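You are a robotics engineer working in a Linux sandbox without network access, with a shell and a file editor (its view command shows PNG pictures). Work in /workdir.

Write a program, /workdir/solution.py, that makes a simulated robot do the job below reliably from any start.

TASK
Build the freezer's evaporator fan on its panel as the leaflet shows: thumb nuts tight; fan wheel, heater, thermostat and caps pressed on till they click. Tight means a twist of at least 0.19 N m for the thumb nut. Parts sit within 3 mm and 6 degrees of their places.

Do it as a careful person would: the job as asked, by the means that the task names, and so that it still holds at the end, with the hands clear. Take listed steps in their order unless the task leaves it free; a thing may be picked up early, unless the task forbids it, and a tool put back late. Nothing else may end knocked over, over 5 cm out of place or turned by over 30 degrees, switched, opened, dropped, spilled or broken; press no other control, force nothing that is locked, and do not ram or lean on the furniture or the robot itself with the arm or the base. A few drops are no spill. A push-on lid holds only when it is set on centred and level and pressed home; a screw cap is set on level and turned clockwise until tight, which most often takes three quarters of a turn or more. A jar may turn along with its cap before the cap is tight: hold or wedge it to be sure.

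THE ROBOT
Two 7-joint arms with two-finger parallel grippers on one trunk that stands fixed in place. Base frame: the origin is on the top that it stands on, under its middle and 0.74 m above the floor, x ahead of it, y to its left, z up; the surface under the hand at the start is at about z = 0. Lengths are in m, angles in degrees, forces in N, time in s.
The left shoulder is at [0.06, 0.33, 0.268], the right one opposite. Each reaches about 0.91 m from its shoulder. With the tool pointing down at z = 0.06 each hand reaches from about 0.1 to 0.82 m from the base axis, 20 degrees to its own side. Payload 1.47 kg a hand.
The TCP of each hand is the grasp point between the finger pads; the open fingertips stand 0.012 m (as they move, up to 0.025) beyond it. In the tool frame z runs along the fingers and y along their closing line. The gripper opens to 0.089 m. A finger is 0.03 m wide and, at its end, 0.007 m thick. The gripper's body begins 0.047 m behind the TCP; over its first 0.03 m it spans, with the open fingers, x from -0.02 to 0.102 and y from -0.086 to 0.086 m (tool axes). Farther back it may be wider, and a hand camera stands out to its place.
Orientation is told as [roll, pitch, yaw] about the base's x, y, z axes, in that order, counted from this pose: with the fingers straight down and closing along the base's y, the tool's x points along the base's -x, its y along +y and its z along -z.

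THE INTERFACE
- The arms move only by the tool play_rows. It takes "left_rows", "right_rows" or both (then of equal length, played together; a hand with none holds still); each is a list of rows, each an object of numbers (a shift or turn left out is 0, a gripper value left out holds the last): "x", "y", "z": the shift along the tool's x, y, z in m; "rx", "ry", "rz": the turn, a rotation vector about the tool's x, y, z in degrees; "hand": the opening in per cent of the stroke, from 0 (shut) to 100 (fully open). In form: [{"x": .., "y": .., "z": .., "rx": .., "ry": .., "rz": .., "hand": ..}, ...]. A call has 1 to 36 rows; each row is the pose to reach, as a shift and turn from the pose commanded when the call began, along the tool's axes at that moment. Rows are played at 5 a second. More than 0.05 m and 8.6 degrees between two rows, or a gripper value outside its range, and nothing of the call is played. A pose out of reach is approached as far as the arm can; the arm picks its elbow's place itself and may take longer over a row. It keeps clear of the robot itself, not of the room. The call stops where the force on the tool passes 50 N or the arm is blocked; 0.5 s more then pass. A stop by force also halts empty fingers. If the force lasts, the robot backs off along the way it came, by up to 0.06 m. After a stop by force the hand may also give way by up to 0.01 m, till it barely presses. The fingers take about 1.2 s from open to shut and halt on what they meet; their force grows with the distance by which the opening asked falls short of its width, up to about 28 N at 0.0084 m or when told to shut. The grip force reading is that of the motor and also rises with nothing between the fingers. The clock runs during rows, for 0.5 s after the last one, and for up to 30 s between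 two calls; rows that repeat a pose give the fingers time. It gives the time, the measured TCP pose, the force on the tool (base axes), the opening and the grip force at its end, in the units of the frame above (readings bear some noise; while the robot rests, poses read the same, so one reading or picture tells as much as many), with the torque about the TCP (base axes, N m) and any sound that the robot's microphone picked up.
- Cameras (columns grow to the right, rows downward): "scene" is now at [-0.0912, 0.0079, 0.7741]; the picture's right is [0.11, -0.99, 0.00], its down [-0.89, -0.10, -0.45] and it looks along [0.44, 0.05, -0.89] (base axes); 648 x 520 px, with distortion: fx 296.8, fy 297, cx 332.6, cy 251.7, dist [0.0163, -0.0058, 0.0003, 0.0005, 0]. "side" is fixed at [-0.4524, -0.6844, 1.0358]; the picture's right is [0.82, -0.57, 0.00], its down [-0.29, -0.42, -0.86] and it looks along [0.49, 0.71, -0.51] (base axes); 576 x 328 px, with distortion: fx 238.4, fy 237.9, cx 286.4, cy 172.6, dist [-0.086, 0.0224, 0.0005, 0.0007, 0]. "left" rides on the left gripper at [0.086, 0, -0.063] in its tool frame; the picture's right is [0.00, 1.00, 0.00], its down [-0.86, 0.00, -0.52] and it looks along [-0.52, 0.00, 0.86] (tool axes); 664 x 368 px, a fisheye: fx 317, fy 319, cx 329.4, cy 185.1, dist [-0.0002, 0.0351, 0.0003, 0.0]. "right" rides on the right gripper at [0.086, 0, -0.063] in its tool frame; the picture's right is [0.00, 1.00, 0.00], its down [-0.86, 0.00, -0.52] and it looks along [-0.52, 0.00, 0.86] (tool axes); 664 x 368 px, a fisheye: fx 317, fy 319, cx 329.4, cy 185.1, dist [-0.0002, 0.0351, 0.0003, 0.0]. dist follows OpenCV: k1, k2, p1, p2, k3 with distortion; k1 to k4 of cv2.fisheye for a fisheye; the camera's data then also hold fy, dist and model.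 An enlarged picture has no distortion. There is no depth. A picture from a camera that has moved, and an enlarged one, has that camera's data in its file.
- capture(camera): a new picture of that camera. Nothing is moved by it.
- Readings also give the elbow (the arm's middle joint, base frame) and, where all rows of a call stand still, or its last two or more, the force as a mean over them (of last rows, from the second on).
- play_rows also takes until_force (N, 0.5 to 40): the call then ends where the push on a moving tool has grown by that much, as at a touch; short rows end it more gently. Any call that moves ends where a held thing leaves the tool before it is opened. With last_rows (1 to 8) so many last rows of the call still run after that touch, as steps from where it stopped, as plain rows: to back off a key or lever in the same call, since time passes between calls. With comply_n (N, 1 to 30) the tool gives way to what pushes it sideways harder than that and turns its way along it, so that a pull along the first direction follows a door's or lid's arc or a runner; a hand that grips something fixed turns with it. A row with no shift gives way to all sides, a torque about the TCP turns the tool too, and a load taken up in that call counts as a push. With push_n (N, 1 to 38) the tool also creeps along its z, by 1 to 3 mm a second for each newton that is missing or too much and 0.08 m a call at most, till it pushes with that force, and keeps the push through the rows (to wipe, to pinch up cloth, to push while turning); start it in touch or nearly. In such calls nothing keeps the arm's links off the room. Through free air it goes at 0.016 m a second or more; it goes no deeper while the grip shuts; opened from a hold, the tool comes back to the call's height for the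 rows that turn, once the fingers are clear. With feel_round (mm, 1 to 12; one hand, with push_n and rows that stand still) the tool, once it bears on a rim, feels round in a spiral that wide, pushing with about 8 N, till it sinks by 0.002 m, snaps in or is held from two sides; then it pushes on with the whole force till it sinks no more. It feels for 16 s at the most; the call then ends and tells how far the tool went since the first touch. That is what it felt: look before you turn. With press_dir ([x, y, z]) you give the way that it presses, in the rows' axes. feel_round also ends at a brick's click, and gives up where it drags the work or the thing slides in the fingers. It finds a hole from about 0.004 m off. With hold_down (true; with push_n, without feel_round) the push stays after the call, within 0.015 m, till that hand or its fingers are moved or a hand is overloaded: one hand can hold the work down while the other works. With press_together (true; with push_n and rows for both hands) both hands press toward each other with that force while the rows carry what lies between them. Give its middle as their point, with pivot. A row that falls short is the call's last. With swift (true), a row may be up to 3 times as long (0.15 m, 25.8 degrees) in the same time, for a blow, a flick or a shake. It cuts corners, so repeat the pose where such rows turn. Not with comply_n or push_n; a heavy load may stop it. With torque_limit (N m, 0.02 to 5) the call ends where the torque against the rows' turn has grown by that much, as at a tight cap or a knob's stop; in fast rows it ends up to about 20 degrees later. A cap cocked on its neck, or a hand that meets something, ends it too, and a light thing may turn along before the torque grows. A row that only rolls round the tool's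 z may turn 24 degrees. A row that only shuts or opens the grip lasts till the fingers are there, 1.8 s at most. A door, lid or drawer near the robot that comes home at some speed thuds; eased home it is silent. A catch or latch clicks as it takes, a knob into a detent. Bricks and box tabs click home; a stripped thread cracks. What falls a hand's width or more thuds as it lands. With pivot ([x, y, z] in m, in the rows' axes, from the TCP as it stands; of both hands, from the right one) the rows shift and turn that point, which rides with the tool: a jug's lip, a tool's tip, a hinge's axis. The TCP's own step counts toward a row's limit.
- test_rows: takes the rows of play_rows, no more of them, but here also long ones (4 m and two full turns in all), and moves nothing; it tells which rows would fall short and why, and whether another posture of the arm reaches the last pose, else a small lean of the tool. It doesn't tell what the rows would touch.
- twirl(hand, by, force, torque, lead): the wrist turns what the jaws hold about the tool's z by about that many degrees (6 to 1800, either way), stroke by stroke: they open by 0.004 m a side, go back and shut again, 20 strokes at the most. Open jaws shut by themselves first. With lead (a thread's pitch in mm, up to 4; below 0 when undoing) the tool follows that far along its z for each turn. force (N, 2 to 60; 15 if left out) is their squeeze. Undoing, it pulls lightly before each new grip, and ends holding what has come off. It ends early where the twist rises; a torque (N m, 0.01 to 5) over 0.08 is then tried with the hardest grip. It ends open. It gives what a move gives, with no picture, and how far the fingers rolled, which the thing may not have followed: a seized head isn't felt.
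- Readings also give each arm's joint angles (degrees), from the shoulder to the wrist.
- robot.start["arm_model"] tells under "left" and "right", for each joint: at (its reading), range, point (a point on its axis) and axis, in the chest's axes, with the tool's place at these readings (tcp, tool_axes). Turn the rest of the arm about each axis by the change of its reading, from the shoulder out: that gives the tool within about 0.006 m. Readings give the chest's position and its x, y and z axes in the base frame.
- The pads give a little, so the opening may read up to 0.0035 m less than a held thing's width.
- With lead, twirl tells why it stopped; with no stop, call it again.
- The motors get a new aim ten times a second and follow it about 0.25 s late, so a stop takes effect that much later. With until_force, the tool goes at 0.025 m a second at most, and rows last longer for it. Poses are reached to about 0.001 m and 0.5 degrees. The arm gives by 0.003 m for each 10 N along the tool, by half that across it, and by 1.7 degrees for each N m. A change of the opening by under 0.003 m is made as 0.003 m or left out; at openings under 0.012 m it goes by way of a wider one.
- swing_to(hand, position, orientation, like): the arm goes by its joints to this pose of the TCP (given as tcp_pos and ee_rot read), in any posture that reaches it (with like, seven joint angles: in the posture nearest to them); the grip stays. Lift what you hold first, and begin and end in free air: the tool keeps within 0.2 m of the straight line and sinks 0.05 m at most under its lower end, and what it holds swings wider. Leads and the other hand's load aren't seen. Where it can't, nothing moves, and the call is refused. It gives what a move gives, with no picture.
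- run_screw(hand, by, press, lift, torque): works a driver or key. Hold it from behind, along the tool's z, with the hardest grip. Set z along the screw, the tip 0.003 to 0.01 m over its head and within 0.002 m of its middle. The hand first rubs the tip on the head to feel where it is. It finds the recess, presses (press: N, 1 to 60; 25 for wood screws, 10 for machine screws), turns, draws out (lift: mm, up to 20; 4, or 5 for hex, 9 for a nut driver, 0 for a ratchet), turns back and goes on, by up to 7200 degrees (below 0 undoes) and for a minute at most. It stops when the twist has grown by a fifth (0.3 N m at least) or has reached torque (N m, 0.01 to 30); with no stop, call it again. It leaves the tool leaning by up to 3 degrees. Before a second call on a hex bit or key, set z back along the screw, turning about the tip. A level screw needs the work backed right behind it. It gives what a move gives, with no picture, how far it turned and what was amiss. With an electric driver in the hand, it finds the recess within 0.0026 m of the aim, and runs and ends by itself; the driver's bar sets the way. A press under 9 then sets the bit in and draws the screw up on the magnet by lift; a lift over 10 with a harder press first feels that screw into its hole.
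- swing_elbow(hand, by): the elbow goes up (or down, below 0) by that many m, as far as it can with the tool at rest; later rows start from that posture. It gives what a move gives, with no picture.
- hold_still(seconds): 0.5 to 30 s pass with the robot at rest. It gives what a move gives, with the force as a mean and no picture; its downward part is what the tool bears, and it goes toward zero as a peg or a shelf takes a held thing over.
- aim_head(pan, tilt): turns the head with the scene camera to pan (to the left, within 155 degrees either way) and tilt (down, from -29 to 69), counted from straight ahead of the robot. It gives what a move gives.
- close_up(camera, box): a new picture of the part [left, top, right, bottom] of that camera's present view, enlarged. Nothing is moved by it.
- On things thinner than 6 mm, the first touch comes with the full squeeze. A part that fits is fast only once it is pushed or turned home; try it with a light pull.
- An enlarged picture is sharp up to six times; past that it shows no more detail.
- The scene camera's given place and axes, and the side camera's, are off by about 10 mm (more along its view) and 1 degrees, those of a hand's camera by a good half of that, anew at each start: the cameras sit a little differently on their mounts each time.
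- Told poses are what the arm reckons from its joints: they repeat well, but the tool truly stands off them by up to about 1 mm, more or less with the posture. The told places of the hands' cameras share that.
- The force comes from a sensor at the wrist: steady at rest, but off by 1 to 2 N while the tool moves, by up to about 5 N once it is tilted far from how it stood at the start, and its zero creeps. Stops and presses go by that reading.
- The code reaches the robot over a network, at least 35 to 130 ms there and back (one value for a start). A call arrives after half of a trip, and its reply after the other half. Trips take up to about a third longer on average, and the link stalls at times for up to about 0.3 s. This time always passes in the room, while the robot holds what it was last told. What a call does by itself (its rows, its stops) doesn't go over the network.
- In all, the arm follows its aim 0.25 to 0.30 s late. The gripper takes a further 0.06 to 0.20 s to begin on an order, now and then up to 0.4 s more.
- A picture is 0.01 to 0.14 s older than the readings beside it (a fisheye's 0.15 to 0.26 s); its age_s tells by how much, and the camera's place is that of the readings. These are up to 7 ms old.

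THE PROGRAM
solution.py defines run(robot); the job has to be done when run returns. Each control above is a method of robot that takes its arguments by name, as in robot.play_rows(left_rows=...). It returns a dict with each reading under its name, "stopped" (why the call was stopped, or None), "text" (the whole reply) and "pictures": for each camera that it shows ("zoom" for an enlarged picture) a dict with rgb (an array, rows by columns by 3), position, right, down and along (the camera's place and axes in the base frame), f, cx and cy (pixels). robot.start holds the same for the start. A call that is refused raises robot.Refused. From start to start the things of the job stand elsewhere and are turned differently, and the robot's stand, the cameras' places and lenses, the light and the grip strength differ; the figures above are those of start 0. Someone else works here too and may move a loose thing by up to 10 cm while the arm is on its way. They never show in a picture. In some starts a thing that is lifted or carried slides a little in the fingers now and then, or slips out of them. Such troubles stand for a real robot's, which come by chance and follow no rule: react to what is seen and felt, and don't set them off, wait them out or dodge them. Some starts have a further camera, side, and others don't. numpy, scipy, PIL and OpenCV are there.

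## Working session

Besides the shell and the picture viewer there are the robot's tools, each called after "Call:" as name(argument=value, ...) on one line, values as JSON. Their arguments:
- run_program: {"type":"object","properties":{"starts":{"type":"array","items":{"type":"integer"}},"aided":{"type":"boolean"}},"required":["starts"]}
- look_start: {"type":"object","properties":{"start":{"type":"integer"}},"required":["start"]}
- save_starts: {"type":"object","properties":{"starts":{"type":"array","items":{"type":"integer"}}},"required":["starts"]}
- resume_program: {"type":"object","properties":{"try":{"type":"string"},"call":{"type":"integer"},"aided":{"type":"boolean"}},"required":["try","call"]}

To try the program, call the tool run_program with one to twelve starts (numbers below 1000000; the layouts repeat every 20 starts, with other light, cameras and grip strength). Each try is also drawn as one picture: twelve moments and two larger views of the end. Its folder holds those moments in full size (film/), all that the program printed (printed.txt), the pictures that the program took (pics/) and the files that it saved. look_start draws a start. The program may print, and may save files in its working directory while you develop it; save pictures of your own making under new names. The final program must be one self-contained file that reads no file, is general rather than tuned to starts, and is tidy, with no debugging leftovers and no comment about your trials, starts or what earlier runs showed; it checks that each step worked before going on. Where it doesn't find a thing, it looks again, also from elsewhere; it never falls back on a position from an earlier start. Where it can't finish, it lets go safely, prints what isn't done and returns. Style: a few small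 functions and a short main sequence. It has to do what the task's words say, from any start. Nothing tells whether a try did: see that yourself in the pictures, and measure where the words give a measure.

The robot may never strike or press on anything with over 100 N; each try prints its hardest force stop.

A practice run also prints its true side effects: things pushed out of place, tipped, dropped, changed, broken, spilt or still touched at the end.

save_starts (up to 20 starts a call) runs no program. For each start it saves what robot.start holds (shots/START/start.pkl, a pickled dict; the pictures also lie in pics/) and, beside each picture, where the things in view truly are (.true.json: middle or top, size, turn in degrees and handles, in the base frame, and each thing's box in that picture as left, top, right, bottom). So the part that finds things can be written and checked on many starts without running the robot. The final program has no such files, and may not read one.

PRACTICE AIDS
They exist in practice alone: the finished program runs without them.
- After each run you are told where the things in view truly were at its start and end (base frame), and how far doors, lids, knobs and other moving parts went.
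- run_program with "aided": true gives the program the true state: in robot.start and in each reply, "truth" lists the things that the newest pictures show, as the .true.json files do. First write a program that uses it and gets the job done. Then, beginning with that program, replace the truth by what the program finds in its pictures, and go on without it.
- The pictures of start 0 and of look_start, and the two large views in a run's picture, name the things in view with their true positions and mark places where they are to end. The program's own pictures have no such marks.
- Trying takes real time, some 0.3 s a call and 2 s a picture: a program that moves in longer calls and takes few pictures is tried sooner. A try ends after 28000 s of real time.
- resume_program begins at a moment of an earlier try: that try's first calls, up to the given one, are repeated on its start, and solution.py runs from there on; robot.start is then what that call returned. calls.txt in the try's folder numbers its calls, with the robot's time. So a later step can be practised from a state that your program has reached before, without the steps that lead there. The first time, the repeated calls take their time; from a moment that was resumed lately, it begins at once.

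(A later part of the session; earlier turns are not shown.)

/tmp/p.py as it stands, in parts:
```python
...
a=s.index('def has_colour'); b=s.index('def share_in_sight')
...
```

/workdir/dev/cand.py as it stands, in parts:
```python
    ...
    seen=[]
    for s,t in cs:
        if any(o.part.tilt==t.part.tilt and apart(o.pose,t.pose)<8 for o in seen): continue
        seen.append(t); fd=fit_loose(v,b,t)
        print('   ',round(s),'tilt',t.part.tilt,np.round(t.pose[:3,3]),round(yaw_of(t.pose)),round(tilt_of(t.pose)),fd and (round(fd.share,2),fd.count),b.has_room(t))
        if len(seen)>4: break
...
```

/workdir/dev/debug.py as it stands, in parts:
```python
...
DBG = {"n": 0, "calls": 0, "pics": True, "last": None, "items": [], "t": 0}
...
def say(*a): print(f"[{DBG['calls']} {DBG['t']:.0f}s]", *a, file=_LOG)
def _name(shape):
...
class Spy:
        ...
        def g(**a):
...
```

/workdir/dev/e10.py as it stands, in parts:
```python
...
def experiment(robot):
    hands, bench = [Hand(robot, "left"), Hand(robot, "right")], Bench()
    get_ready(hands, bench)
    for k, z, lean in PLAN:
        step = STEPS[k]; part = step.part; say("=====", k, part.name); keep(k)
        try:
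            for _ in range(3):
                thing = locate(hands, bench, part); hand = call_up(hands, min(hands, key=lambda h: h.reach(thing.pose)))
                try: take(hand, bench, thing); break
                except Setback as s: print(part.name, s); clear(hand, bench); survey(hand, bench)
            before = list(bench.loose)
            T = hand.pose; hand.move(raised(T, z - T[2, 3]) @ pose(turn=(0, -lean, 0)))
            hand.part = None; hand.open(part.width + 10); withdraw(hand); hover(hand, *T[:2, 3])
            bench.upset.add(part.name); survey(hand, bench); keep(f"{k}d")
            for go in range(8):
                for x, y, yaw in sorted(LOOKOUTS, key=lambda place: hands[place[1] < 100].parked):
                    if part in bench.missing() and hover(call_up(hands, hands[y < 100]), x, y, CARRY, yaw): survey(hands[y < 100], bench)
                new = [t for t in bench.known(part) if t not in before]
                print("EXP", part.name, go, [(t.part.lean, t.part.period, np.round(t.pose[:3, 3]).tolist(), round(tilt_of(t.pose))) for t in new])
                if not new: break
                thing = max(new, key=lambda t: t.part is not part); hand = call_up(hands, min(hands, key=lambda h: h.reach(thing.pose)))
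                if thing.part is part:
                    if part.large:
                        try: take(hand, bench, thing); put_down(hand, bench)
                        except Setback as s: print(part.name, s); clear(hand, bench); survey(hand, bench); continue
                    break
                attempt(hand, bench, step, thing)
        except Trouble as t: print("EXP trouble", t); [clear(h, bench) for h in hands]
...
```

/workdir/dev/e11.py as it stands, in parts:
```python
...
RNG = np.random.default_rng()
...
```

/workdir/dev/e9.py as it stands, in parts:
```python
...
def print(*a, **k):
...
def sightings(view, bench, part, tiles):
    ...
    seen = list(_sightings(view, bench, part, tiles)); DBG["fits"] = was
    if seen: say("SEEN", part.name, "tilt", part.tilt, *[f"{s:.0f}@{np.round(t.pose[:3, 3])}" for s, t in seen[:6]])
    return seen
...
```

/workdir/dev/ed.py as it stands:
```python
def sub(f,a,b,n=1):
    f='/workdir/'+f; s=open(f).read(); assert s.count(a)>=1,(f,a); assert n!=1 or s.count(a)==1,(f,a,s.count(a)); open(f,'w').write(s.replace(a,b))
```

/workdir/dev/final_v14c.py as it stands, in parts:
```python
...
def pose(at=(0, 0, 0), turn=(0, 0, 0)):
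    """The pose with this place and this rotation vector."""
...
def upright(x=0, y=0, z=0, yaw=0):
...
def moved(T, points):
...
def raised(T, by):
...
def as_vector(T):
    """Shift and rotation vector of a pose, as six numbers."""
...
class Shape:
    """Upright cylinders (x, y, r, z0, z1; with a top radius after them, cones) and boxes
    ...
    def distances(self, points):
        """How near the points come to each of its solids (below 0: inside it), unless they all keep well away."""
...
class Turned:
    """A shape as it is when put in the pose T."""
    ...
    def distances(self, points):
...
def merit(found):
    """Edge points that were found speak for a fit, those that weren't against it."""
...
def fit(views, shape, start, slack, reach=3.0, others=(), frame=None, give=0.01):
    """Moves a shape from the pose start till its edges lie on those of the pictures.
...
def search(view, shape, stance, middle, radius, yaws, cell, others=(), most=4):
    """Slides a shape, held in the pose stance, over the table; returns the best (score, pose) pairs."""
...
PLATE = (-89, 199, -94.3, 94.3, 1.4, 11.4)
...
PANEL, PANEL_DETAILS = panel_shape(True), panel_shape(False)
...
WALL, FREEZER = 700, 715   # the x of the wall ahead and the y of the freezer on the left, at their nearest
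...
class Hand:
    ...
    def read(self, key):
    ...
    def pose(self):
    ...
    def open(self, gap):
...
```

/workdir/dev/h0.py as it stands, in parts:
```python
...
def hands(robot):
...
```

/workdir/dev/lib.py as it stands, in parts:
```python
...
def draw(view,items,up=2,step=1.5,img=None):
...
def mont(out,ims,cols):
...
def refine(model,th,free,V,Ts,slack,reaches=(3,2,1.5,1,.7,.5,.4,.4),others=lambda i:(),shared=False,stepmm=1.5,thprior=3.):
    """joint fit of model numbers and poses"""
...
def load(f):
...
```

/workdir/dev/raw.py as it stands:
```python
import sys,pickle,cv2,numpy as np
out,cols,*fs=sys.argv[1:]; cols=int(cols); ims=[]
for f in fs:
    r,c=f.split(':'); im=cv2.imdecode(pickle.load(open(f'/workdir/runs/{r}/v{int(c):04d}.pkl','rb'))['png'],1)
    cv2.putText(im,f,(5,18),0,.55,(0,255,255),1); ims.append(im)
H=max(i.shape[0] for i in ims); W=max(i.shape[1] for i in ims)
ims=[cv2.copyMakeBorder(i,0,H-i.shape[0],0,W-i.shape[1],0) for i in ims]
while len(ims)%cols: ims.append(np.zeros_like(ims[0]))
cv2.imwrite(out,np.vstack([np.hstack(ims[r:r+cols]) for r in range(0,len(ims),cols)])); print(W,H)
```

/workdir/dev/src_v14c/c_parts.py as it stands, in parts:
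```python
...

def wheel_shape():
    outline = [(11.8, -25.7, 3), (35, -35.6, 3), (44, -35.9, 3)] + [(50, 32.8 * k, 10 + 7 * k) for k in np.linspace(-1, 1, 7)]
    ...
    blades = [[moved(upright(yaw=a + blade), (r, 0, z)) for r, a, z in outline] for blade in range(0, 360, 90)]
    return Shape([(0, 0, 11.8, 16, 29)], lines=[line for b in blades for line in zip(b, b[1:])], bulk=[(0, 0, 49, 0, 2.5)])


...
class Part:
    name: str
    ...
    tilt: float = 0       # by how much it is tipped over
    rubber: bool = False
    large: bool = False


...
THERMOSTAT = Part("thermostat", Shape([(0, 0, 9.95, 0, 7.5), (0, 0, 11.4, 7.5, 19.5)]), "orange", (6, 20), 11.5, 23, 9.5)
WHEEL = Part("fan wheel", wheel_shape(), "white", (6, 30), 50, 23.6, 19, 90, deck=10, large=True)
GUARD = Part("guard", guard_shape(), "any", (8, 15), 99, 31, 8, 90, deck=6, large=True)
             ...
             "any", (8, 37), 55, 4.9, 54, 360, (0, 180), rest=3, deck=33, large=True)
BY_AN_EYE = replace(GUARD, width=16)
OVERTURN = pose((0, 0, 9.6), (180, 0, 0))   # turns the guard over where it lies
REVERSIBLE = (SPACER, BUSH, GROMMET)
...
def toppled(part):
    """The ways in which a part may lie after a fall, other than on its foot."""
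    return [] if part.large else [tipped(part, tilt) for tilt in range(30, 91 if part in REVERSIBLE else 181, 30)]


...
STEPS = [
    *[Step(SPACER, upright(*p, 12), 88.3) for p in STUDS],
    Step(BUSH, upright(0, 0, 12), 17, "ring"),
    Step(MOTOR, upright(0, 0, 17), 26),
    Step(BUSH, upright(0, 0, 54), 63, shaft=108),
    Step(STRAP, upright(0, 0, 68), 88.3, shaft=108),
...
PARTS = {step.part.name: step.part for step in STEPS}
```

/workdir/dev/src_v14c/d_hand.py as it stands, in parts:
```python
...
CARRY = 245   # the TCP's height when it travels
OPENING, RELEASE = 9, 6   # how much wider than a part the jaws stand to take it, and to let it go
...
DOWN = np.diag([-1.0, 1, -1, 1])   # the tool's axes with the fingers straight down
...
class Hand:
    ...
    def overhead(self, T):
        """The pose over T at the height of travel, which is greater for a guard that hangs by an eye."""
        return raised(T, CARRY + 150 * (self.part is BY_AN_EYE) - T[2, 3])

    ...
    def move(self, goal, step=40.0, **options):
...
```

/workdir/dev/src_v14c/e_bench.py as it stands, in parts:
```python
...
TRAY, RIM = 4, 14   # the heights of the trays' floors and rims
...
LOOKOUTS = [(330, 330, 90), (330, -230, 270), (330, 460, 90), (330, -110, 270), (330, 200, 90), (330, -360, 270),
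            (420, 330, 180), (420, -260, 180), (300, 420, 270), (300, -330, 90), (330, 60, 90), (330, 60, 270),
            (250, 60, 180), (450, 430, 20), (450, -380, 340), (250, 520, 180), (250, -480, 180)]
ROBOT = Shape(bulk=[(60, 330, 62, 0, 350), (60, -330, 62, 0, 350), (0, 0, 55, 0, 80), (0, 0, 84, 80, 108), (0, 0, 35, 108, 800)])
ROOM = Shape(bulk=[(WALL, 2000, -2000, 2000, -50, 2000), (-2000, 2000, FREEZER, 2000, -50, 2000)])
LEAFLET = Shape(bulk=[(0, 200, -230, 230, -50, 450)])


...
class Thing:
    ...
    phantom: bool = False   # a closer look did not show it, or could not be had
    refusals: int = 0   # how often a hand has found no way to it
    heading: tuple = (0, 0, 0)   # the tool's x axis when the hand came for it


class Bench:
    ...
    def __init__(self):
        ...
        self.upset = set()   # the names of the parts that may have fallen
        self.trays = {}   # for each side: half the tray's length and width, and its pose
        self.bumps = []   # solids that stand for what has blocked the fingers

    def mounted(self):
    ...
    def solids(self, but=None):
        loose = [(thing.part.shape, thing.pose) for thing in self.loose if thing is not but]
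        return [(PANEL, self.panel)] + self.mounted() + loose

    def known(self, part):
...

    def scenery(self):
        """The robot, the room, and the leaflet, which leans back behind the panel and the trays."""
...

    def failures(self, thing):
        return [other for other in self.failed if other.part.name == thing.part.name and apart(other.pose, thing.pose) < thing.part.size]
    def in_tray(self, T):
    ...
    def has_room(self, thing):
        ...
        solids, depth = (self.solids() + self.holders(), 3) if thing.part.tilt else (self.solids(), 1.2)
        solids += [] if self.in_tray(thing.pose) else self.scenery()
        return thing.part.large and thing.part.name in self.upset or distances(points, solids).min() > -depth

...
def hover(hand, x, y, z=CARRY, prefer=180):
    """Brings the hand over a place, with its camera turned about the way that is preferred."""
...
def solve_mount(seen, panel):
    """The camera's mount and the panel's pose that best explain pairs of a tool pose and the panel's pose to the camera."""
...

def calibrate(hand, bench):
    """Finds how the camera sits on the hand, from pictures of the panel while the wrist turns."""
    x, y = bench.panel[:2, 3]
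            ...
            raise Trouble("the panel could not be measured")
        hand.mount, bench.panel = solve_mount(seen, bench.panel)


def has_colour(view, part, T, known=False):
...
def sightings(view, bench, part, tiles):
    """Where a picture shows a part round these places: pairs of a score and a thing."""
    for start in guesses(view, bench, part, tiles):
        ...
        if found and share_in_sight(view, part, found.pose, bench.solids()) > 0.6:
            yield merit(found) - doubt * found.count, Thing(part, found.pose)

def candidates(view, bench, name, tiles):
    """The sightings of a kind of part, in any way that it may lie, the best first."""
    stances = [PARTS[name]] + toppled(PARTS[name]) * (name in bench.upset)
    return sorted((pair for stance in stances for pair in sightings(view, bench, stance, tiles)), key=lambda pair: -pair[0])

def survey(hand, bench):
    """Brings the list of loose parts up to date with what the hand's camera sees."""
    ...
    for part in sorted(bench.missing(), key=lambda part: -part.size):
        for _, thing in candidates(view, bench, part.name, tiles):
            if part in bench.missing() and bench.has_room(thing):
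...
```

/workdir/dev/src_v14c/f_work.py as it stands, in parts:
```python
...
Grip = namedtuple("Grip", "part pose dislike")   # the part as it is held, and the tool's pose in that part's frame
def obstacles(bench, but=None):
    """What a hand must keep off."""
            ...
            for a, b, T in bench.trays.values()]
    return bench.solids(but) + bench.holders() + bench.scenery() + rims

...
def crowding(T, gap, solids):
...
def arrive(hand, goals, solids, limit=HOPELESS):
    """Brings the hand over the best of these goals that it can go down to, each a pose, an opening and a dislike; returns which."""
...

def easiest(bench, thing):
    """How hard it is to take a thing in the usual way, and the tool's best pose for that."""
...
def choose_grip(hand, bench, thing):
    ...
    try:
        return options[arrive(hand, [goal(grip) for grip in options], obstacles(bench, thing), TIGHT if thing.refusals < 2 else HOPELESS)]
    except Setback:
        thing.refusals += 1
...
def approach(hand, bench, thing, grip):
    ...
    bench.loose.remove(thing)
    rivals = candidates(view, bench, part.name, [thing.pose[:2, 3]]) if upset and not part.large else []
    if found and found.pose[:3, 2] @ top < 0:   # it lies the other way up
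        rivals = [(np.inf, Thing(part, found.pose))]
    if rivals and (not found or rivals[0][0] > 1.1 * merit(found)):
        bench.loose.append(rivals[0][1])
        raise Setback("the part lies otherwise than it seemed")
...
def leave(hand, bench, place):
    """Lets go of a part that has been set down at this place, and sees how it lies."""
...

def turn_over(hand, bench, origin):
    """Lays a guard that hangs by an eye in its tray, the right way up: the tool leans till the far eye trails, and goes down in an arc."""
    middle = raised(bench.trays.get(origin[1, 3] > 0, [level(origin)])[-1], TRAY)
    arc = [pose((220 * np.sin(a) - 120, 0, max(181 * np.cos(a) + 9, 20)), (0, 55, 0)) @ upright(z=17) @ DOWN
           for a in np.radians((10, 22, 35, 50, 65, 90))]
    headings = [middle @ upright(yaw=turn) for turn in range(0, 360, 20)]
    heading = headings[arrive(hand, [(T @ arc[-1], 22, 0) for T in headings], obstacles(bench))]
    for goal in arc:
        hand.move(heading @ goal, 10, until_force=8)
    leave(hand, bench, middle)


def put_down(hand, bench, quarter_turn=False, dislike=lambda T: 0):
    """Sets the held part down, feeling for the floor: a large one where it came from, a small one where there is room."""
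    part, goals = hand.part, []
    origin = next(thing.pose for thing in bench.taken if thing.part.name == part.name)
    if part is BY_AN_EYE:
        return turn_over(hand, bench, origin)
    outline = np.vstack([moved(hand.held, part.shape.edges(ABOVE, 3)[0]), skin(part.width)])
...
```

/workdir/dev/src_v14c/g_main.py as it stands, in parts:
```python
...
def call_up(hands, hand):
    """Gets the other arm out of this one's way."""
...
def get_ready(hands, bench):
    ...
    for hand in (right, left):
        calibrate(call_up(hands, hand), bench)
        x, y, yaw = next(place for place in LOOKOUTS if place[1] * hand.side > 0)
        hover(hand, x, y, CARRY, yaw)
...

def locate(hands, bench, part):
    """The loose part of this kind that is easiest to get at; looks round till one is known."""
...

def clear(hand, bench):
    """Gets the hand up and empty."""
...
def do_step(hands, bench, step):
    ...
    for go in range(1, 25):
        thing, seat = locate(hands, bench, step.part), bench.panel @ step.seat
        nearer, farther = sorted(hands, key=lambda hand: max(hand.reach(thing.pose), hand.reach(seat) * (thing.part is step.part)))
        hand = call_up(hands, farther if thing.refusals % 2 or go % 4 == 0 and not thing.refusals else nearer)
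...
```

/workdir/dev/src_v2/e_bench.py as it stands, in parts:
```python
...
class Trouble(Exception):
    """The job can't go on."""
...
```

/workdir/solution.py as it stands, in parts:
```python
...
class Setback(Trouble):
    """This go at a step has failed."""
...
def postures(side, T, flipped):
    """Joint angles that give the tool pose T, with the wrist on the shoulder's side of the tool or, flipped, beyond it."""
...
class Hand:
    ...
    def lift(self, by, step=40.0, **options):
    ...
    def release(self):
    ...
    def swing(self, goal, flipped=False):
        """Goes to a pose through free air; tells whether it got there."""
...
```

```bash
cd /workdir; cat > /tmp/ed1.py <<'E'
exec(open('/workdir/dev/ed.py').read())
# leaflet
sub('src/e_bench.py','''LEAFLET = Shape(bulk=[(0, 200, -230, 230, -50, 450)])
''','''LEAFLET_LINES = [(-214, 0, 214, 0), (-214, 0, -214, 150), (214, 0, 214, 150), (-204, 96, 204, 96), (-40.6, 7, -40.6, 150),
                 (123.6, 7, 123.6, 96), (-176, 10.7, -69, 10.7), (-176, 80.4, -69, 80.4), (-176, 10.7, -176, 80.4), (-69, 10.7, -69, 80.4)]
LEAFLET = Turned(Shape(lines=[((0, *line[:2]), (0, *line[2:])) for line in LEAFLET_LINES], bulk=[(1, 200, -214, 214, 0, 330)]),
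                 pose(turn=(0, 30, 0)))
''')
sub('src/e_bench.py','''    refusals: int = 0 ''','''    score: float = 0   # how clearly a picture showed it
    refusals: int = 0 ''')
sub('src/e_bench.py','''        self.trays = {}''','''        self.leaflet = None
        self.trays = {}''')
sub('src/e_bench.py','''        return [(PANEL, self.panel)] + self.mounted() + loose
''','''        return [(PANEL, self.panel)] + [(LEAFLET, self.leaflet)] * (self.leaflet is not None) + self.mounted() + loose
''')
s=open('src/e_bench.py').read(); a=s.index('    def scenery(self):'); b=s.index('    def failures(')
open('src/e_bench.py','w').write(s[:a]+s[b:])
sub('src/e_bench.py','''ROBOT = Shape(bulk=[(60, 330, 62, 0, 350), (60, -330, 62, 0, 350), (0, 0, 55, 0, 80), (0, 0, 84, 80, 108), (0, 0, 35, 108, 800)])
ROOM = Shape(bulk=[(WALL, 2000, -2000, 2000, -50, 2000), (-2000, 2000, FREEZER, 2000, -50, 2000)])
''','''ROBOT = Shape(bulk=[(60, 330, 62, 0, 350), (60, -330, 62, 0, 350), (0, 0, 55, 0, 80), (0, 0, 84, 80, 108), (0, 0, 35, 108, 800)])
ROOM = Shape(bulk=[(WALL, 2000, -2000, 2000, -50, 2000), (-2000, 2000, FREEZER, 2000, -50, 2000)])
SCENERY = [(ROBOT, np.eye(4)), (ROOM, np.eye(4))]
''')
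sub('src/e_bench.py','''        solids += [] if self.in_tray(thing.pose) else self.scenery()
        return thing.part.large and thing.part.name in self.upset or distances(points, solids).min() > -depth''','''        return thing.part.large and thing.part.name in self.upset or distances(points, solids + SCENERY).min() > -depth''')
sub('src/f_work.py','bench.scenery() + rims','SCENERY + rims')
sub('src/e_bench.py','''def calibrate(hand, bench):
    """Finds how the camera sits on the hand, from pictures of the panel while the wrist turns."""''','''def find_leaflet(views, bench):
    """Notes where the leaflet leans behind the panel, if these pictures show it."""
    starts = [T for view in views for _, T in search(view, LEAFLET, np.eye(4), (530, 60), 160, range(-12, 13, 2), 4, most=2)]
    found = max((fit(views, LEAFLET, T, (5, 5, 0.1, 0.1, 0.1, 2), 5, [(PANEL, bench.panel)]) for T in starts), key=merit, default=None)
    if found and found.share > 0.5 and found.count > 100:
        bench.leaflet = found.pose


def calibrate(hand, bench):
    """Finds how the camera sits on the hand, from pictures of the panel while the wrist turns; returns these pictures."""''')
sub('src/e_bench.py','''        hand.mount, bench.panel = solve_mount(seen, bench.panel)
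''','''        hand.mount, bench.panel = solve_mount(seen, bench.panel)
    return [view for _, view in shots]
''')
sub('src/g_main.py','''        calibrate(call_up(hands, hand), bench)
''','''        views = calibrate(call_up(hands, hand), bench)
        if bench.leaflet is None:
            find_leaflet(views, bench)
''')
E
python3 /tmp/ed1.py; cat > dev/leaf2.py <<'E'
exec(open('/workdir/dev/lib.py').read())
import sys
done=set()
for r in sorted(glob.glob('/workdir/runs/0[345]*'))[::-1]:
    k=int(r.split('start')[1])%20
    fs=sorted(glob.glob(r+'/v00*.pkl'))[:8]
    if k in done or len(fs)<8 or not fs[0].endswith('0003.pkl'): continue
    try: V=[load(f) for f in fs[1:5]]; w=load(fs[5])
    except Exception as e: continue
    done.add(k); b=w.bench; b.leaflet=None
    for v in V: v.camera=v.tool@w.hand['mount']
    t=time.time(); find_leaflet(V,b); t=time.time()-t
    if b.leaflet is None: print(r[-12:],'none'); continue
    f=fit(V,LEAFLET,b.leaflet,(5,5,.1,1,3,2),3,[(PANEL,b.panel)]); g=fit(V,LEAFLET,b.leaflet,(5,5,.1,.1,.1,2),3,[(PANEL,b.panel)])
    c=moved(b.panel,[(x,y,0) for x in PLATE[:2] for y in PLATE[2:4]])
    print(r[-12:],k,as_vector(b.leaflet),round(g.share,2),g.count,'lean',as_vector(f.pose)[4].round(1),'panel xmax',c[:,0].max().round(),c[:,1].mean().round(),f'{t:.1f}s')
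E
python3 dev/leaf2.py
```

```text
s/058_start9 9 [480.06  26.7    0.03  -0.2    0.02  -0.29] 0.88 430 lean 0.4 panel xmax 383.0 61.0 1.7s
s/058_start7 7 [529.84  26.36   0.07  -0.05   0.07  -0.53] 0.74 593 lean 1.4 panel xmax 497.0 35.0 1.7s
s/058_start6 6 [528.93  28.12   0.09  -0.26   0.04  -0.16] 0.81 629 lean 0.2 panel xmax 497.0 41.0 1.8s
s/058_start5 5 [528.71  25.67   0.12  -0.15   0.04  -0.38] 0.69 653 lean 0.3 panel xmax 506.0 70.0 1.8s
s/058_start4 4 [526.12  91.44   0.07  -0.05   0.06  -0.02] 0.72 592 lean 1.5 panel xmax 504.0 31.0 1.7s
s/058_start3 3 [466.27  98.81   0.06  -0.02  -0.02   0.43] 0.75 528 lean -0.3 panel xmax 399.0 31.0 1.6s
s/058_start2 2 [530.77  24.2   -0.01   0.03  -0.01  -0.24] 0.61 251 lean 0.3 panel xmax 389.0 28.0 1.5s
/058_start19 19 [512.35 178.41   0.08  -0.13  -0.03   2.96] 0.76 502 lean 0.0 panel xmax 437.0 164.0 1.5s
/058_start16 16 [517.24 118.44   0.06  -0.15  -0.02   0.26] 0.78 493 lean 1.2 panel xmax 464.0 34.0 1.8s
/058_start15 15 [530.15  28.3    0.1   -0.04  -0.05   0.15] 0.83 500 lean -0.4 panel xmax 446.0 -11.0 1.6s
/058_start13 13 [528.87  28.47   0.14  -0.14  -0.07   0.01] 0.72 640 lean -1.0 panel xmax 494.0 53.0 1.7s
s/058_start1 1 [529.93  27.41   0.     0.    -0.01  -1.41] 0.81 186 lean -0.9 panel xmax 428.0 55.0 1.2s
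s/057_start8 8 [529.12  28.46   0.02  -0.1    0.02   0.18] 0.77 537 lean 0.5 panel xmax 475.0 27.0 1.6s
/057_start12 12 [531.18  25.5    0.07  -0.12  -0.05  -0.54] 0.9 240 lean -0.2 panel xmax 395.0 33.0 1.6s
s/056_start0 0 [529.72  58.76   0.03  -0.09  -0.01   0.39] 0.64 346 lean -0.6 panel xmax 424.0 30.0 1.7s
/050_start31 11 [513.21  95.89   0.     0.04   0.    -4.06] 0.83 182 lean 3.0 panel xmax 413.0 32.0 1.2s
/050_start30 10 [529.78  27.03   0.01   0.01   0.02   0.56] 0.74 410 lean 0.6 panel xmax 441.0 23.0 1.6s
/049_start18 18 [524.26  92.27   0.05  -0.02   0.01   0.33] 0.62 272 lean 0.6 panel xmax 408.0 30.0 1.5s
/044_start17 17 [507.37 158.5    0.11  -0.24   0.01  -6.05] 0.75 498 lean 0.4 panel xmax 441.0 70.0 1.4s
/044_start14 14 [497.88  83.32   0.05  -0.14   0.     0.08] 0.83 462 lean 0.2 panel xmax 397.0 66.0 1.3s
```

```bash
cd /workdir; cat > /tmp/ed2.py <<'E'
exec(open('/workdir/dev/ed.py').read())
sub('src/e_bench.py','(530, 60), 160,','(530, 60), 220,')
sub('src/c_parts.py','def wheel_shape():','def wheel_shape(capsized):')
sub('src/c_parts.py','''    return Shape([(0, 0, 11.8, 16, 29)], lines=[line for b in blades for line in zip(b, b[1:])], bulk=[(0, 0, 49, 0, 2.5)])
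''','''    lines = [line for b in blades for line in zip(b, b[1:])]
    if capsized:
        return Turned(Shape([(0, 0, 11.8, 16, 20)], circles=[(0, 0, 2.8, 20)], lines=lines, bulk=[(0, 0, 49, 0, 2.5)]), upright(z=10))
    return Shape([(0, 0, 11.8, 16, 29)], lines=lines, bulk=[(0, 0, 49, 0, 2.5)])
''')
sub('src/c_parts.py','wheel_shape(), "white"','wheel_shape(False), "white"')
sub('src/c_parts.py','''    rubber: bool = False
''','''    span: float = 0       # how far it reaches from the fingers if they hold it by its rim
    rubber: bool = False
''')
sub('src/c_parts.py','''BY_AN_EYE = replace(GUARD, width=16)
''','''CAPSIZED = replace(WHEEL, shape=wheel_shape(True), patch=(7.5, 30))
BY_AN_EYE, BY_A_BLADE = replace(GUARD, width=16, span=181), replace(CAPSIZED, width=54, span=92)
''')
sub('src/c_parts.py','''    return [] if part.large else [tipped''','''    if part.large:
        return [CAPSIZED] * (part is WHEEL)
    return [tipped''')
sub('src/d_hand.py','''greater for a guard that hangs by an eye."""
        return raised(T, CARRY + 150 * (self.part is BY_AN_EYE) - T[2, 3])''','''greater for a part that hangs by its rim."""
        return raised(T, CARRY + (0.83 * self.part.span if self.part else 0) - T[2, 3])''')
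sub('src/f_work.py','''def easiest(bench, thing):''','''def blade_grips():
    """The grips by a blade's corners for a wheel that lies upside down; it is turned over only by a tool that leans far."""
    return [Grip(BY_A_BLADE, upright(yaw=turn) @ pose((42, 0, 20), (0, lean, 0)) @ upright(z=15) @ DOWN, 4 * (55 - lean))
            for turn in range(0, 360, 90) for lean in (55, 45, 25, 0)]


def easiest(bench, thing):''')
sub('src/f_work.py','''    try:
        return options[arrive(''','''    if part is CAPSIZED:
        options = blade_grips()
    try:
        return options[arrive(''')
sub('src/f_work.py','''if upset and not part.large else []''','''if upset and toppled(PARTS[part.name]) else []''')
s=open('src/f_work.py').read(); a=s.index('def turn_over('); b=s.index('def put_down(')
open('src/f_work.py','w').write(s[:a]+'''def turn_over(hand, bench, origin):
    """Lays a part that hangs by its rim in its tray, the right way up: the tool leans till the far rim trails, and goes down in an arc."""
    span, place, tool, angles = hand.part.span, origin, pose(turn=(0, 60, 0)) @ upright(yaw=180), (10, 25, 35, 45)
    if hand.part is BY_AN_EYE:
        place, tool, angles = bench.trays.get(origin[1, 3] > 0, [origin])[-1], pose(turn=(0, 55, 0)), (10, 22, 35, 50, 65, 90)
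    arc = [upright(span * (1.2 * np.sin(a) - 0.66), 0, max(span * np.cos(a) + 9, 20)) @ tool @ upright(z=16) @ DOWN for a in np.radians(angles)]
    headings = [upright(*place[:2, 3], TRAY, turn) for turn in range(0, 360, 20)]
    heading = headings[arrive(hand, [(T @ arc[-1], hand.part.width + RELEASE, 0) for T in headings], obstacles(bench))]
    for goal in arc:
        hand.move(heading @ goal, 10, until_force=8)
    leave(hand, bench, heading)


'''+s[b:])
sub('src/f_work.py','''    if part is BY_AN_EYE:
        return turn_over''','''    if part.span:
        return turn_over''')
# look-round
sub('src/e_bench.py','''    """Where a picture shows a part round these places: pairs of a score and a thing."""''','''    """The things of this kind that a picture shows round these places."""''')
sub('src/e_bench.py','''yield merit(found) - doubt * found.count, Thing(part, found.pose)''','''yield Thing(part, found.pose, score=merit(found) - doubt * found.count)''')
sub('src/e_bench.py','''sorted((pair for stance in stances for pair in sightings(view, bench, stance, tiles)), key=lambda pair: -pair[0])''','''sorted((thing for stance in stances for thing in sightings(view, bench, stance, tiles)), key=lambda thing: -thing.score)''')
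sub('src/e_bench.py','for _, thing in candidates(','for thing in candidates(')
sub('src/f_work.py','''rivals = [(np.inf, Thing(part, found.pose))]''','''rivals = [Thing(part, found.pose, score=np.inf)]''')
sub('src/f_work.py','''rivals[0][0] > 1.1''','''rivals[0].score > 1.1''')
sub('src/f_work.py','''append(rivals[0][1])''','''append(rivals[0])''')
s=open('src/g_main.py').read(); a=s.index('def locate('); b=s.index('def clear(')
open('src/g_main.py','w').write(s[:a]+'''def look_round(hands, bench, part, wary):
    """Looks from place to place till a part is known. If wary, one that lies toppled counts only as the clearest of all."""
    doubtful = []
    for x, y, yaw in sorted(LOOKOUTS, key=lambda place: hands[place[1] < 100].parked):
        doubtful += [thing for thing in bench.known(part) if wary and thing.part.tilt]
        bench.loose = [thing for thing in bench.loose if thing not in doubtful]
        if not bench.known(part) and hover(call_up(hands, hands[y < 100]), x, y, CARRY, yaw):
            survey(hands[y < 100], bench)
    if doubtful and not bench.known(part):
        bench.loose.append(max(doubtful, key=lambda thing: thing.score))


def locate(hands, bench, part, wary):
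    """The loose part of this kind that is easiest to get at."""
    def rank(thing):
        return not thing.urgent, 30 * len(bench.failures(thing)) + easiest(bench, thing)[0]

    for _ in range(2):
        look_round(hands, bench, part, wary)
        if bench.known(part):
            return min(bench.known(part), key=rank)
        bench.upset.add(part.name)
    raise Trouble(f"no {part.name} was found")


'''+s[b:])
sub('src/g_main.py','''        thing, seat = locate(hands, bench, step.part), bench.panel @ step.seat
''','''        misled = go % 5 == 3 and any(thing.phantom for thing in bench.failed[-1:])
        thing, seat = locate(hands, bench, step.part, misled), bench.panel @ step.seat
''')
sub('dev/e9.py','''f"{s:.0f}@{np.round(t.pose[:3, 3])}" for s, t in seen[:6]''','''f"{t.score:.0f}@{np.round(t.pose[:3, 3])}" for t in seen[:6]''')
sub('dev/e9.py','''say("SEEN", part.name, "tilt", part.tilt,''','''say("SEEN", part.name + "^" * (part is CAPSIZED), "tilt", part.tilt,''')
sub('dev/cand.py','''    for s,t in cs:
''','''    for t in cs:
        s=t.score
''')
sub('dev/cand.py',"'tilt',t.part.tilt,","'tilt',t.part.tilt,t.part is CAPSIZED,")
E
python3 /tmp/ed2.py; cat dev/debug.py | sed -n 1,200p | grep -n "_pack\|_unpack" -A6 | head -50; grep -n "SEEN fan\|fit fan" runs/058_start16/log.txt | sed -n 1,14p | cut -c1-150;  grep -n "TRUTH" runs/058_start6/log.txt | head -12
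```

```text
46:def _pack(v):
47-    if isinstance(v, Fit): return ("FIT", list(v))
48-    if isinstance(v, Part):
49-        if v is PARTS[v.name]: return ("PART", _name(v.shape))
50-        return ("VARIANT2", (_name(PARTS[v.name].shape), v.tilt, dict(centre=v.centre, width=v.width, shifts=v.shifts, turns=v.turns, tips=v.tips, lean=v.lean)))
51:    if isinstance(v, Thing): return ("THING", _pack(vars(v)))
52-    if isinstance(v, Step): return ("STEP", [i for i, s in enumerate(STEPS) if s is v][0])
53:    if isinstance(v, list): return [_pack(x) for x in v]
54:    if isinstance(v, dict): return {k: _pack(x) for k, x in v.items() if k not in ("robot", "reply", "other", "bumps")}
55-    return v
56:def _unpack(v):
57-    if isinstance(v, tuple) and len(v) == 2 and isinstance(v[0], str) and v[0] == "VARIANT2": return replace(tipped(globals()[v[1][0]], v[1][1]) if v[1][1] else globals()[v[1][0]], **v[1][2])
58-    if isinstance(v, tuple) and len(v) == 2 and isinstance(v[0], str) and v[0] == "VARIANT": return replace(tipped(globals()[v[1][0]], {0: 90, 1: 180}.get(v[1][1], v[1][1])), **v[1][2])
59-    if isinstance(v, tuple) and len(v) == 2 and isinstance(v[0], str):
60:        return Fit(*v[1][:3]) if v[0] == "FIT" else globals()[v[1]] if v[0] == "PART" else STEPS[v[1]] if v[0] == "STEP" else Thing(**{k: x for k, x in _unpack(v[1]).items() if k != 'tries'})
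61:    if isinstance(v, list): return [_unpack(x) for x in v]
62:    if isinstance(v, dict): return {k: _unpack(x) for k, x in v.items()}
63-    return v
64-def dump_state():
65-    if "bench" not in DBG: return None
66:    return dict(bench=_pack(vars(DBG["bench"])), hands=[_pack(vars(h)) for h in DBG["hands"]], calls=DBG["calls"], done=len(DBG["bench"].done))
67-def load_state(s, b, hs):
68:    vars(b).update(_unpack(s["bench"])); b.bumps = []
69:    for h, d in zip(hs, s["hands"]): vars(h).update(_unpack(d))
70-    DBG["calls"] = s["calls"]
71-def keep(name): pickle.dump(dump_state(), open(f"s_{name}.pkl", "wb"))
72-STATE = None
73-_hinit, _binit = Hand.__init__, Bench.__init__
74-def hinit(self, *a):
75-    _hinit(self, *a); DBG.setdefault("hands", []).append(self)
10:[13 38s] SEEN fan wheel tilt 0 128@[ 270. -214.    5.]
470:[421 1078s]    fit fan wheel 0.86/487 [ 269.59 -214.19    4.3    -0.07    0.05    0.22] tilt 0
473:[424 1082s]    fit fan wheel 0.83/363 [ 270.   -213.99    4.43    0.2     0.16    0.16] d [ 0.4   0.19  0.13  0.27  0.11 -0.06]
493:[442 1111s]    fit fan wheel 0.11/435 [ 367.69   39.71   96.22   -0.06   -0.25 -177.95] d [-0.84  1.37  3.25 -0.2   0.08 -1.33]
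494:[442 1111s]    fit fan wheel 0.12/431 [ 367.81   39.26   97.88   -1.13   -2.86 -176.52] d [-0.72  0.92  4.91 -1.91  0.72  0.08]
517:[463 1177s] SEEN fan wheel tilt 0 100@[ 481. -126.   13.] 101@[ 481. -126.   13.]
524:[469 1195s]    fit fan wheel 0.72/487 [ 481.87 -126.49   12.84   -1.8     0.6    38.1 ] tilt 2
531:[475 1205s] SEEN fan wheel tilt 0 120@[ 482. -127.   13.] 120@[ 482. -127.   13.]
538:[481 1221s]    fit fan wheel 0.73/493 [ 481.75 -126.86   12.97   -1.95    0.61   38.02] tilt 2
545:[487 1231s] SEEN fan wheel tilt 0 117@[ 481. -127.   13.] 119@[ 482. -127.   13.]
553:[494 1253s]    fit fan wheel 0.72/472 [ 481.68 -126.78   13.07   -1.94    0.52   37.66] tilt 2
560:[500 1262s] SEEN fan wheel tilt 0 117@[ 482. -127.   14.] 116@[ 482. -127.   14.]
568:[507 1285s]    fit fan wheel 0.75/467 [ 481.56 -127.07   12.91   -1.69    0.59   38.22] tilt 2
575:[513 1294s] SEEN fan wheel tilt 0 117@[ 481. -127.   13.]
385:[350 863s] TRUTH [371, -72, 53]/120
387:[352 872s] TRUTH [371, -72, 53]/120
389:[354 878s] TRUTH [371, -72, 53]/120
391:[356 882s] TRUTH [371, -72, 53]/120
393:[358 889s] TRUTH [371, -72, 53]/120
395:[360 896s] TRUTH [371, -72, 53]/120
397:[362 907s] TRUTH [371, -72, 53]/120
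399:[364 913s] TRUTH [371, -72, 53]/120
402:[367 920s] TRUTH [371, -72, 53]/120
404:[369 927s] TRUTH [371, -72, 53]/120
406:[371 935s] TRUTH [371, -72, 53]/120
408:[373 944s] TRUTH [371, -72, 53]/120
```

```bash
cd /workdir; python3 - <<'E'
exec(open('/workdir/dev/ed.py').read())
sub('dev/debug.py','''        if v is PARTS[v.name]: return ("PART", _name(v.shape))
''','''        if v is PARTS[v.name]: return ("PART", _name(v.shape))
        for n in ("CAPSIZED", "BY_A_BLADE", "BY_AN_EYE"):
            if v is globals()[n]: return ("PART", n)
''')
E
python3 dev/cand.py "fan wheel" 058_start16:463 058_start16:469 058_start16:481 058_start16:421 058_start16:13 058_start6:350 2>&1 | cut -c1-150; python3 dev/raw.py viz/b.png 3 058_start6:350 058_start6:352 058_start6:356
```

```text
058_start16:463 7s 3
    125 tilt 0 True [ 481. -126.    2.] 38 3 (0.92, 203) True
    101 tilt 0 False [ 481. -126.   13.] 38 2 (0.82, 195) True
058_start16:469 10s 3
    205 tilt 0 False [ 482. -126.   13.] 38 2 (0.71, 487) True
    168 tilt 0 True [ 482. -127.    2.] 38 2 (0.66, 480) True
058_start16:481 10s 3
    208 tilt 0 False [ 482. -127.   13.] 38 2 (0.72, 493) True
    168 tilt 0 True [ 482. -127.    3.] 38 2 (0.69, 481) True
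058_start16:421 10s 2
    272 tilt 0 False [ 270. -214.    4.] 0 0 (0.86, 487) True
    229 tilt 0 True [ 270. -214.   -6.] 0 0 (0.77, 485) True
058_start16:13 5s 2
    129 tilt 0 False [ 270. -214.    5.] 0 0 (0.94, 200) True
    111 tilt 0 True [ 270. -214.   -4.] 0 0 (0.83, 208) True
058_start6:350 9s 0
664 664
```

View /workdir/viz/a.png

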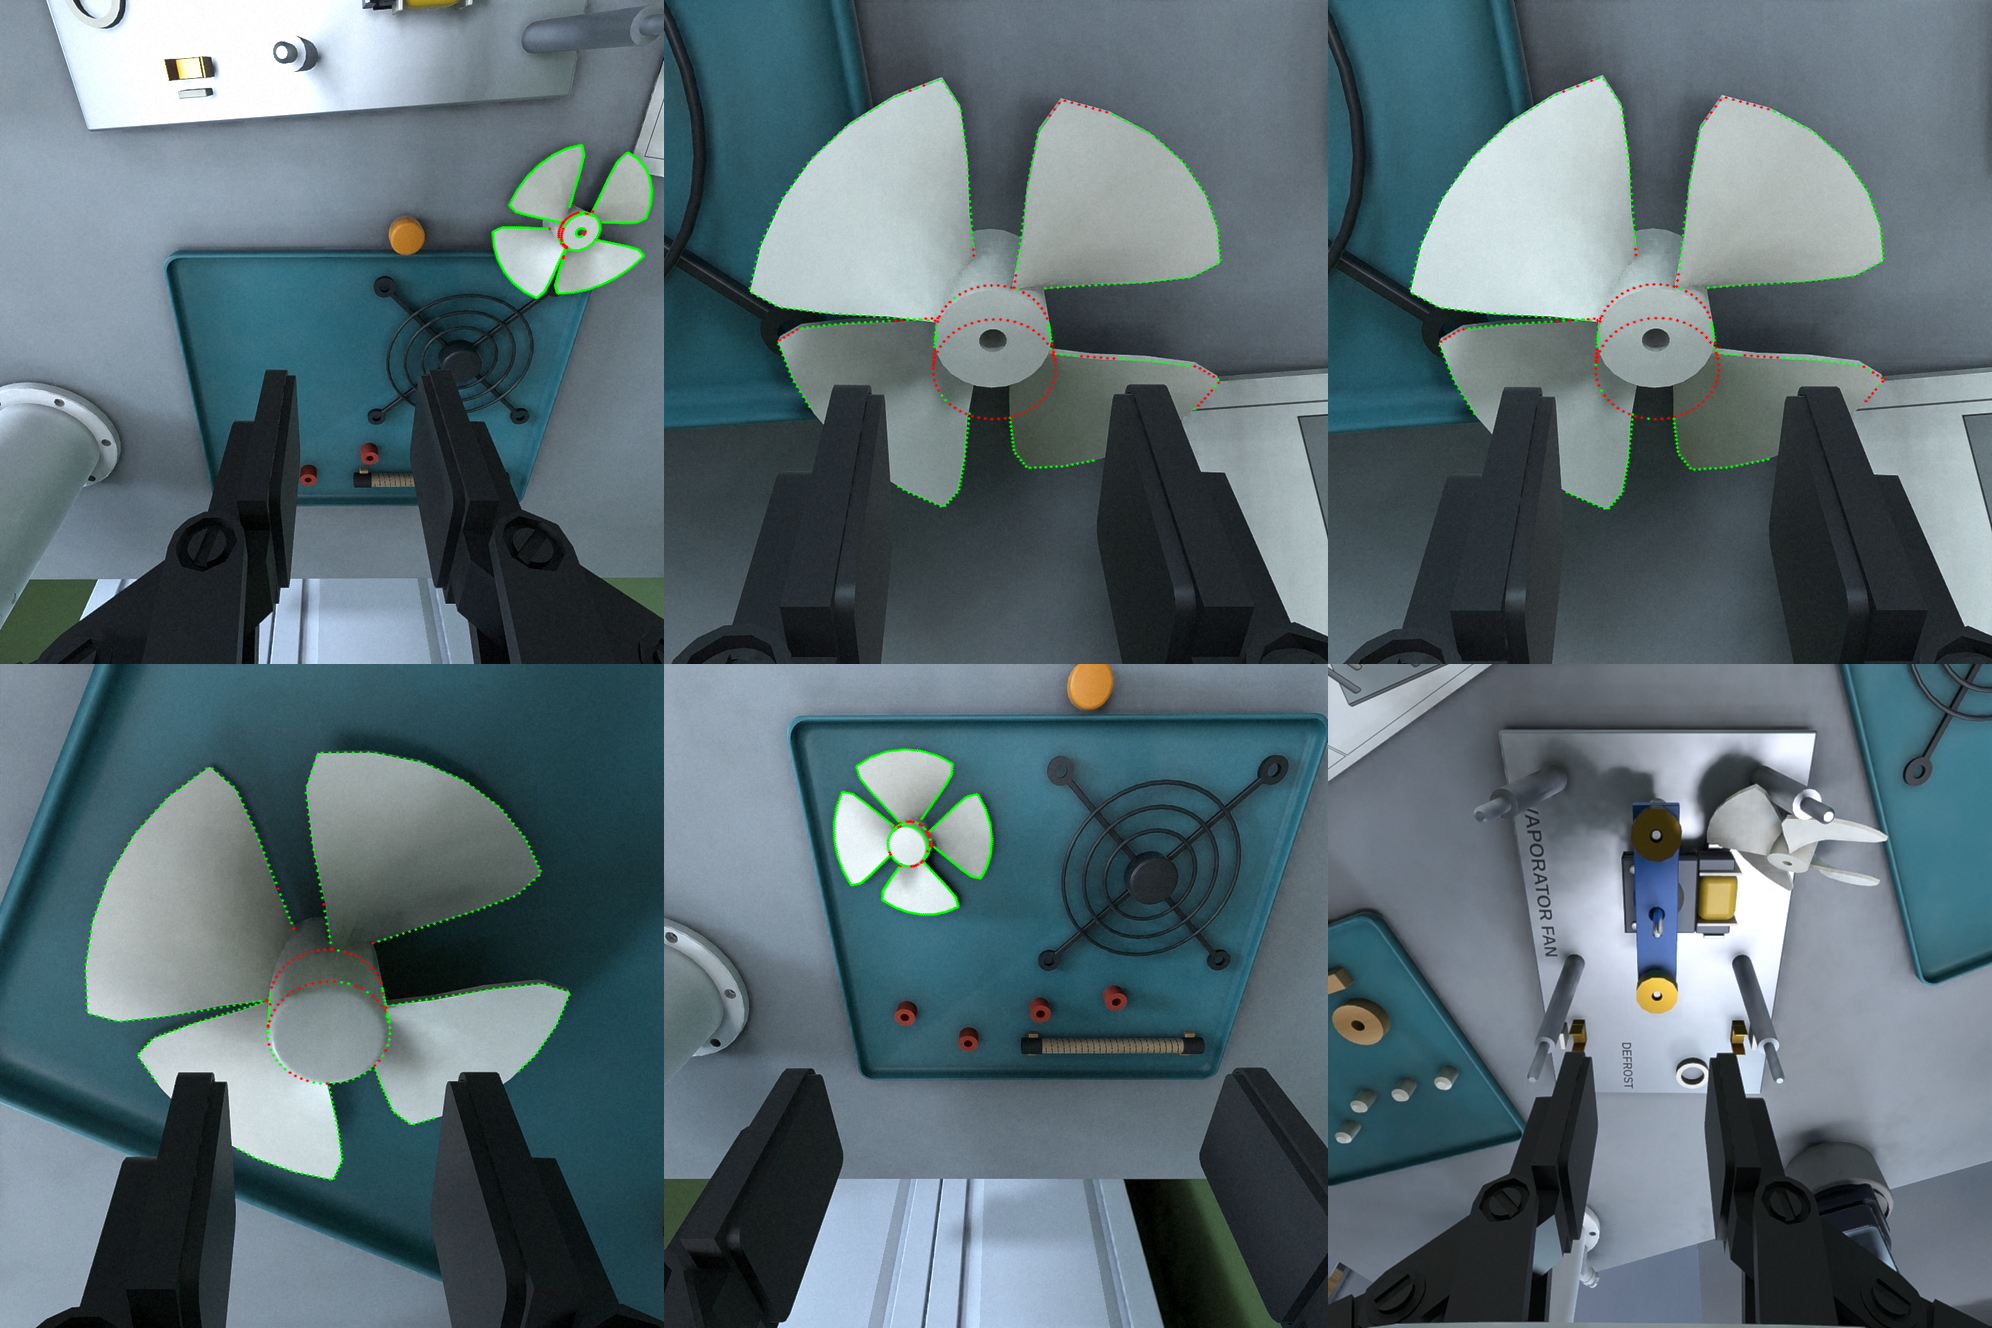

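```bash
cd /workdir; cat > /tmp/w.py <<'E'
exec(open('/workdir/dev/lib.py').read())
V=[load(f'/workdir/runs/058_start16/v{c:04d}.pkl') for c in (469,481,494,507)]
Ts=[pose((481.8,-126.7,3),(-1.9,.6,38))]*4
def model(t):
    lines=wheel_shape(False).lines
    return Turned(Shape(circles=[(0,0,t['r'],t['z']),(0,0,t['b'],t['z'])],lines=lines,bulk=[(0,0,49,0,2.5),(0,0,11.5,0,t['z']-.5)]),upright(z=10))
th,Ts=refine(model,dict(r=11.8,z=19.5,b=2.8),['r','z','b'],V,Ts,(3,3,3,2,2,2))
print([as_vector(T) for T in Ts])
mont('viz/a.png',[draw(v,[(model(th),T)],up=1) for v,T in zip(V[::2],Ts[::2])],2)
E
python3 /tmp/w.py
```

```text
r=11.96(0.03), z=18.18(0.07), b=2.68(0.05)
hits [0.87 0.88 0.86 0.88]
[array([ 481.89, -126.83,    2.81,   -1.84,    0.58,   38.1 ]), array([ 481.7 , -127.18,    3.  ,   -1.85,    0.67,   38.04]), array([ 481.72, -127.08,    3.09,   -1.83,    0.48,   37.69]), array([ 481.58, -127.38,    2.9 ,   -1.76,    0.59,   38.2 ])]
```

View /workdir/viz/a.png

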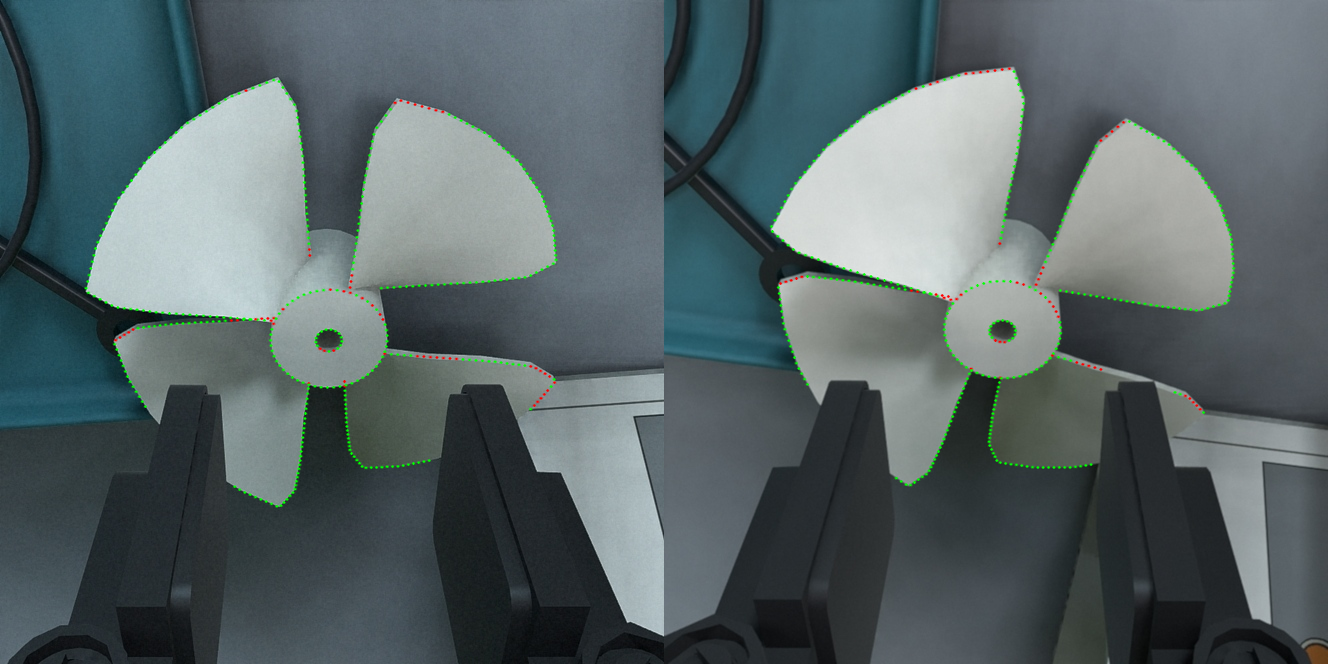

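```bash
cd /workdir; python3 - <<'E'
exec(open('/workdir/dev/ed.py').read())
sub('src/c_parts.py','''        return Turned(Shape([(0, 0, 11.8, 16, 20)], circles=[(0, 0, 2.8, 20)], lines=lines, bulk=[(0, 0, 49, 0, 2.5)]), upright(z=10))
''','''        face = [(0, 0, 11.95, 18.2), (0, 0, 2.7, 18.2)]
        return Turned(Shape(circles=face, lines=lines, bulk=[(0, 0, 49, 0, 2.5), (0, 0, 11.5, 0, 17.7)]), upright(z=11.8))
''')
sub('src/f_work.py','pose((42, 0, 20), (0, lean, 0))','pose((42, 0, 21), (0, lean, 0))')
E
python3 dev/cand.py "fan wheel" 058_start16:463 058_start16:469 058_start16:421 058_start16:13 2>&1 | cut -c1-150
cat > dev/e14.py <<'E'

# practice only: tips the wheel out of the hand again and again (needs e11)
BEGAN, CAP_MIN = time.time(), 9
def plan_drops(): pass
_survey5 = survey
def survey(hand, bench):
    _survey5(hand, bench)
    say("TRUTH", *[f"{[round(1000 * c) for c in t['centre']]}/{t['tilt']}" for t in DBG.get("truth", []) if "wheel" in str(t.get("name", ""))])
    if time.time() - BEGAN > CAP_MIN * 60: raise RuntimeError("time is up")
def put_on(hand, bench, step):
    origin = next(t.pose for t in bench.taken if t.part is WHEEL); print("HELD BY THE HUB")
    for _ in range(80):
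        T = upright(*(origin[:2, 3] + RNG.uniform(-20, 40, 2)), 185, RNG.uniform(0, 360)) @ pose(turn=(0, RNG.uniform(100, 112), 0)) @ DOWN
        if crowding(T, 30, obstacles(bench)) < 10 and postures(hand.side, T, False) and hand.swing(raised(T, 110)): break
    hand.move(T); say("DROP"); hand.release(); hand.move(T @ upright(z=-40)); hand.lift(110)
    hover(hand, *origin[:2, 3]); bench.failed = []
    raise Setback("tipped out")
STEPS[0], STEPS[8] = STEPS[8], STEPS[0]
def visit(hand, bench, step): raise Setback("no visit")
LAST = 1
E
sh dev/mk.sh dev/e9.py dev/e11.py dev/e14.py; python3 -c "import ast;ast.parse(open('solution.py').read())"
```

```text
058_start16:463 7s 4
    122 tilt 0 True [ 481. -126.    1.] 38 2 (0.95, 187) True
    101 tilt 0 False [ 481. -126.   13.] 38 2 (0.82, 195) True
058_start16:469 9s 3
    247 tilt 0 True [ 482. -127.    1.] 38 2 (0.85, 444) True
    205 tilt 0 False [ 482. -126.   13.] 38 2 (0.71, 487) True
058_start16:421 8s 1
    272 tilt 0 False [ 270. -214.    4.] 0 0 (0.86, 487) True
058_start16:13 4s 2
    129 tilt 0 False [ 270. -214.    5.] 0 0 (0.94, 200) True
    107 tilt 0 True [ 270. -214.   -6.] 0 0 (0.86, 191) True
```

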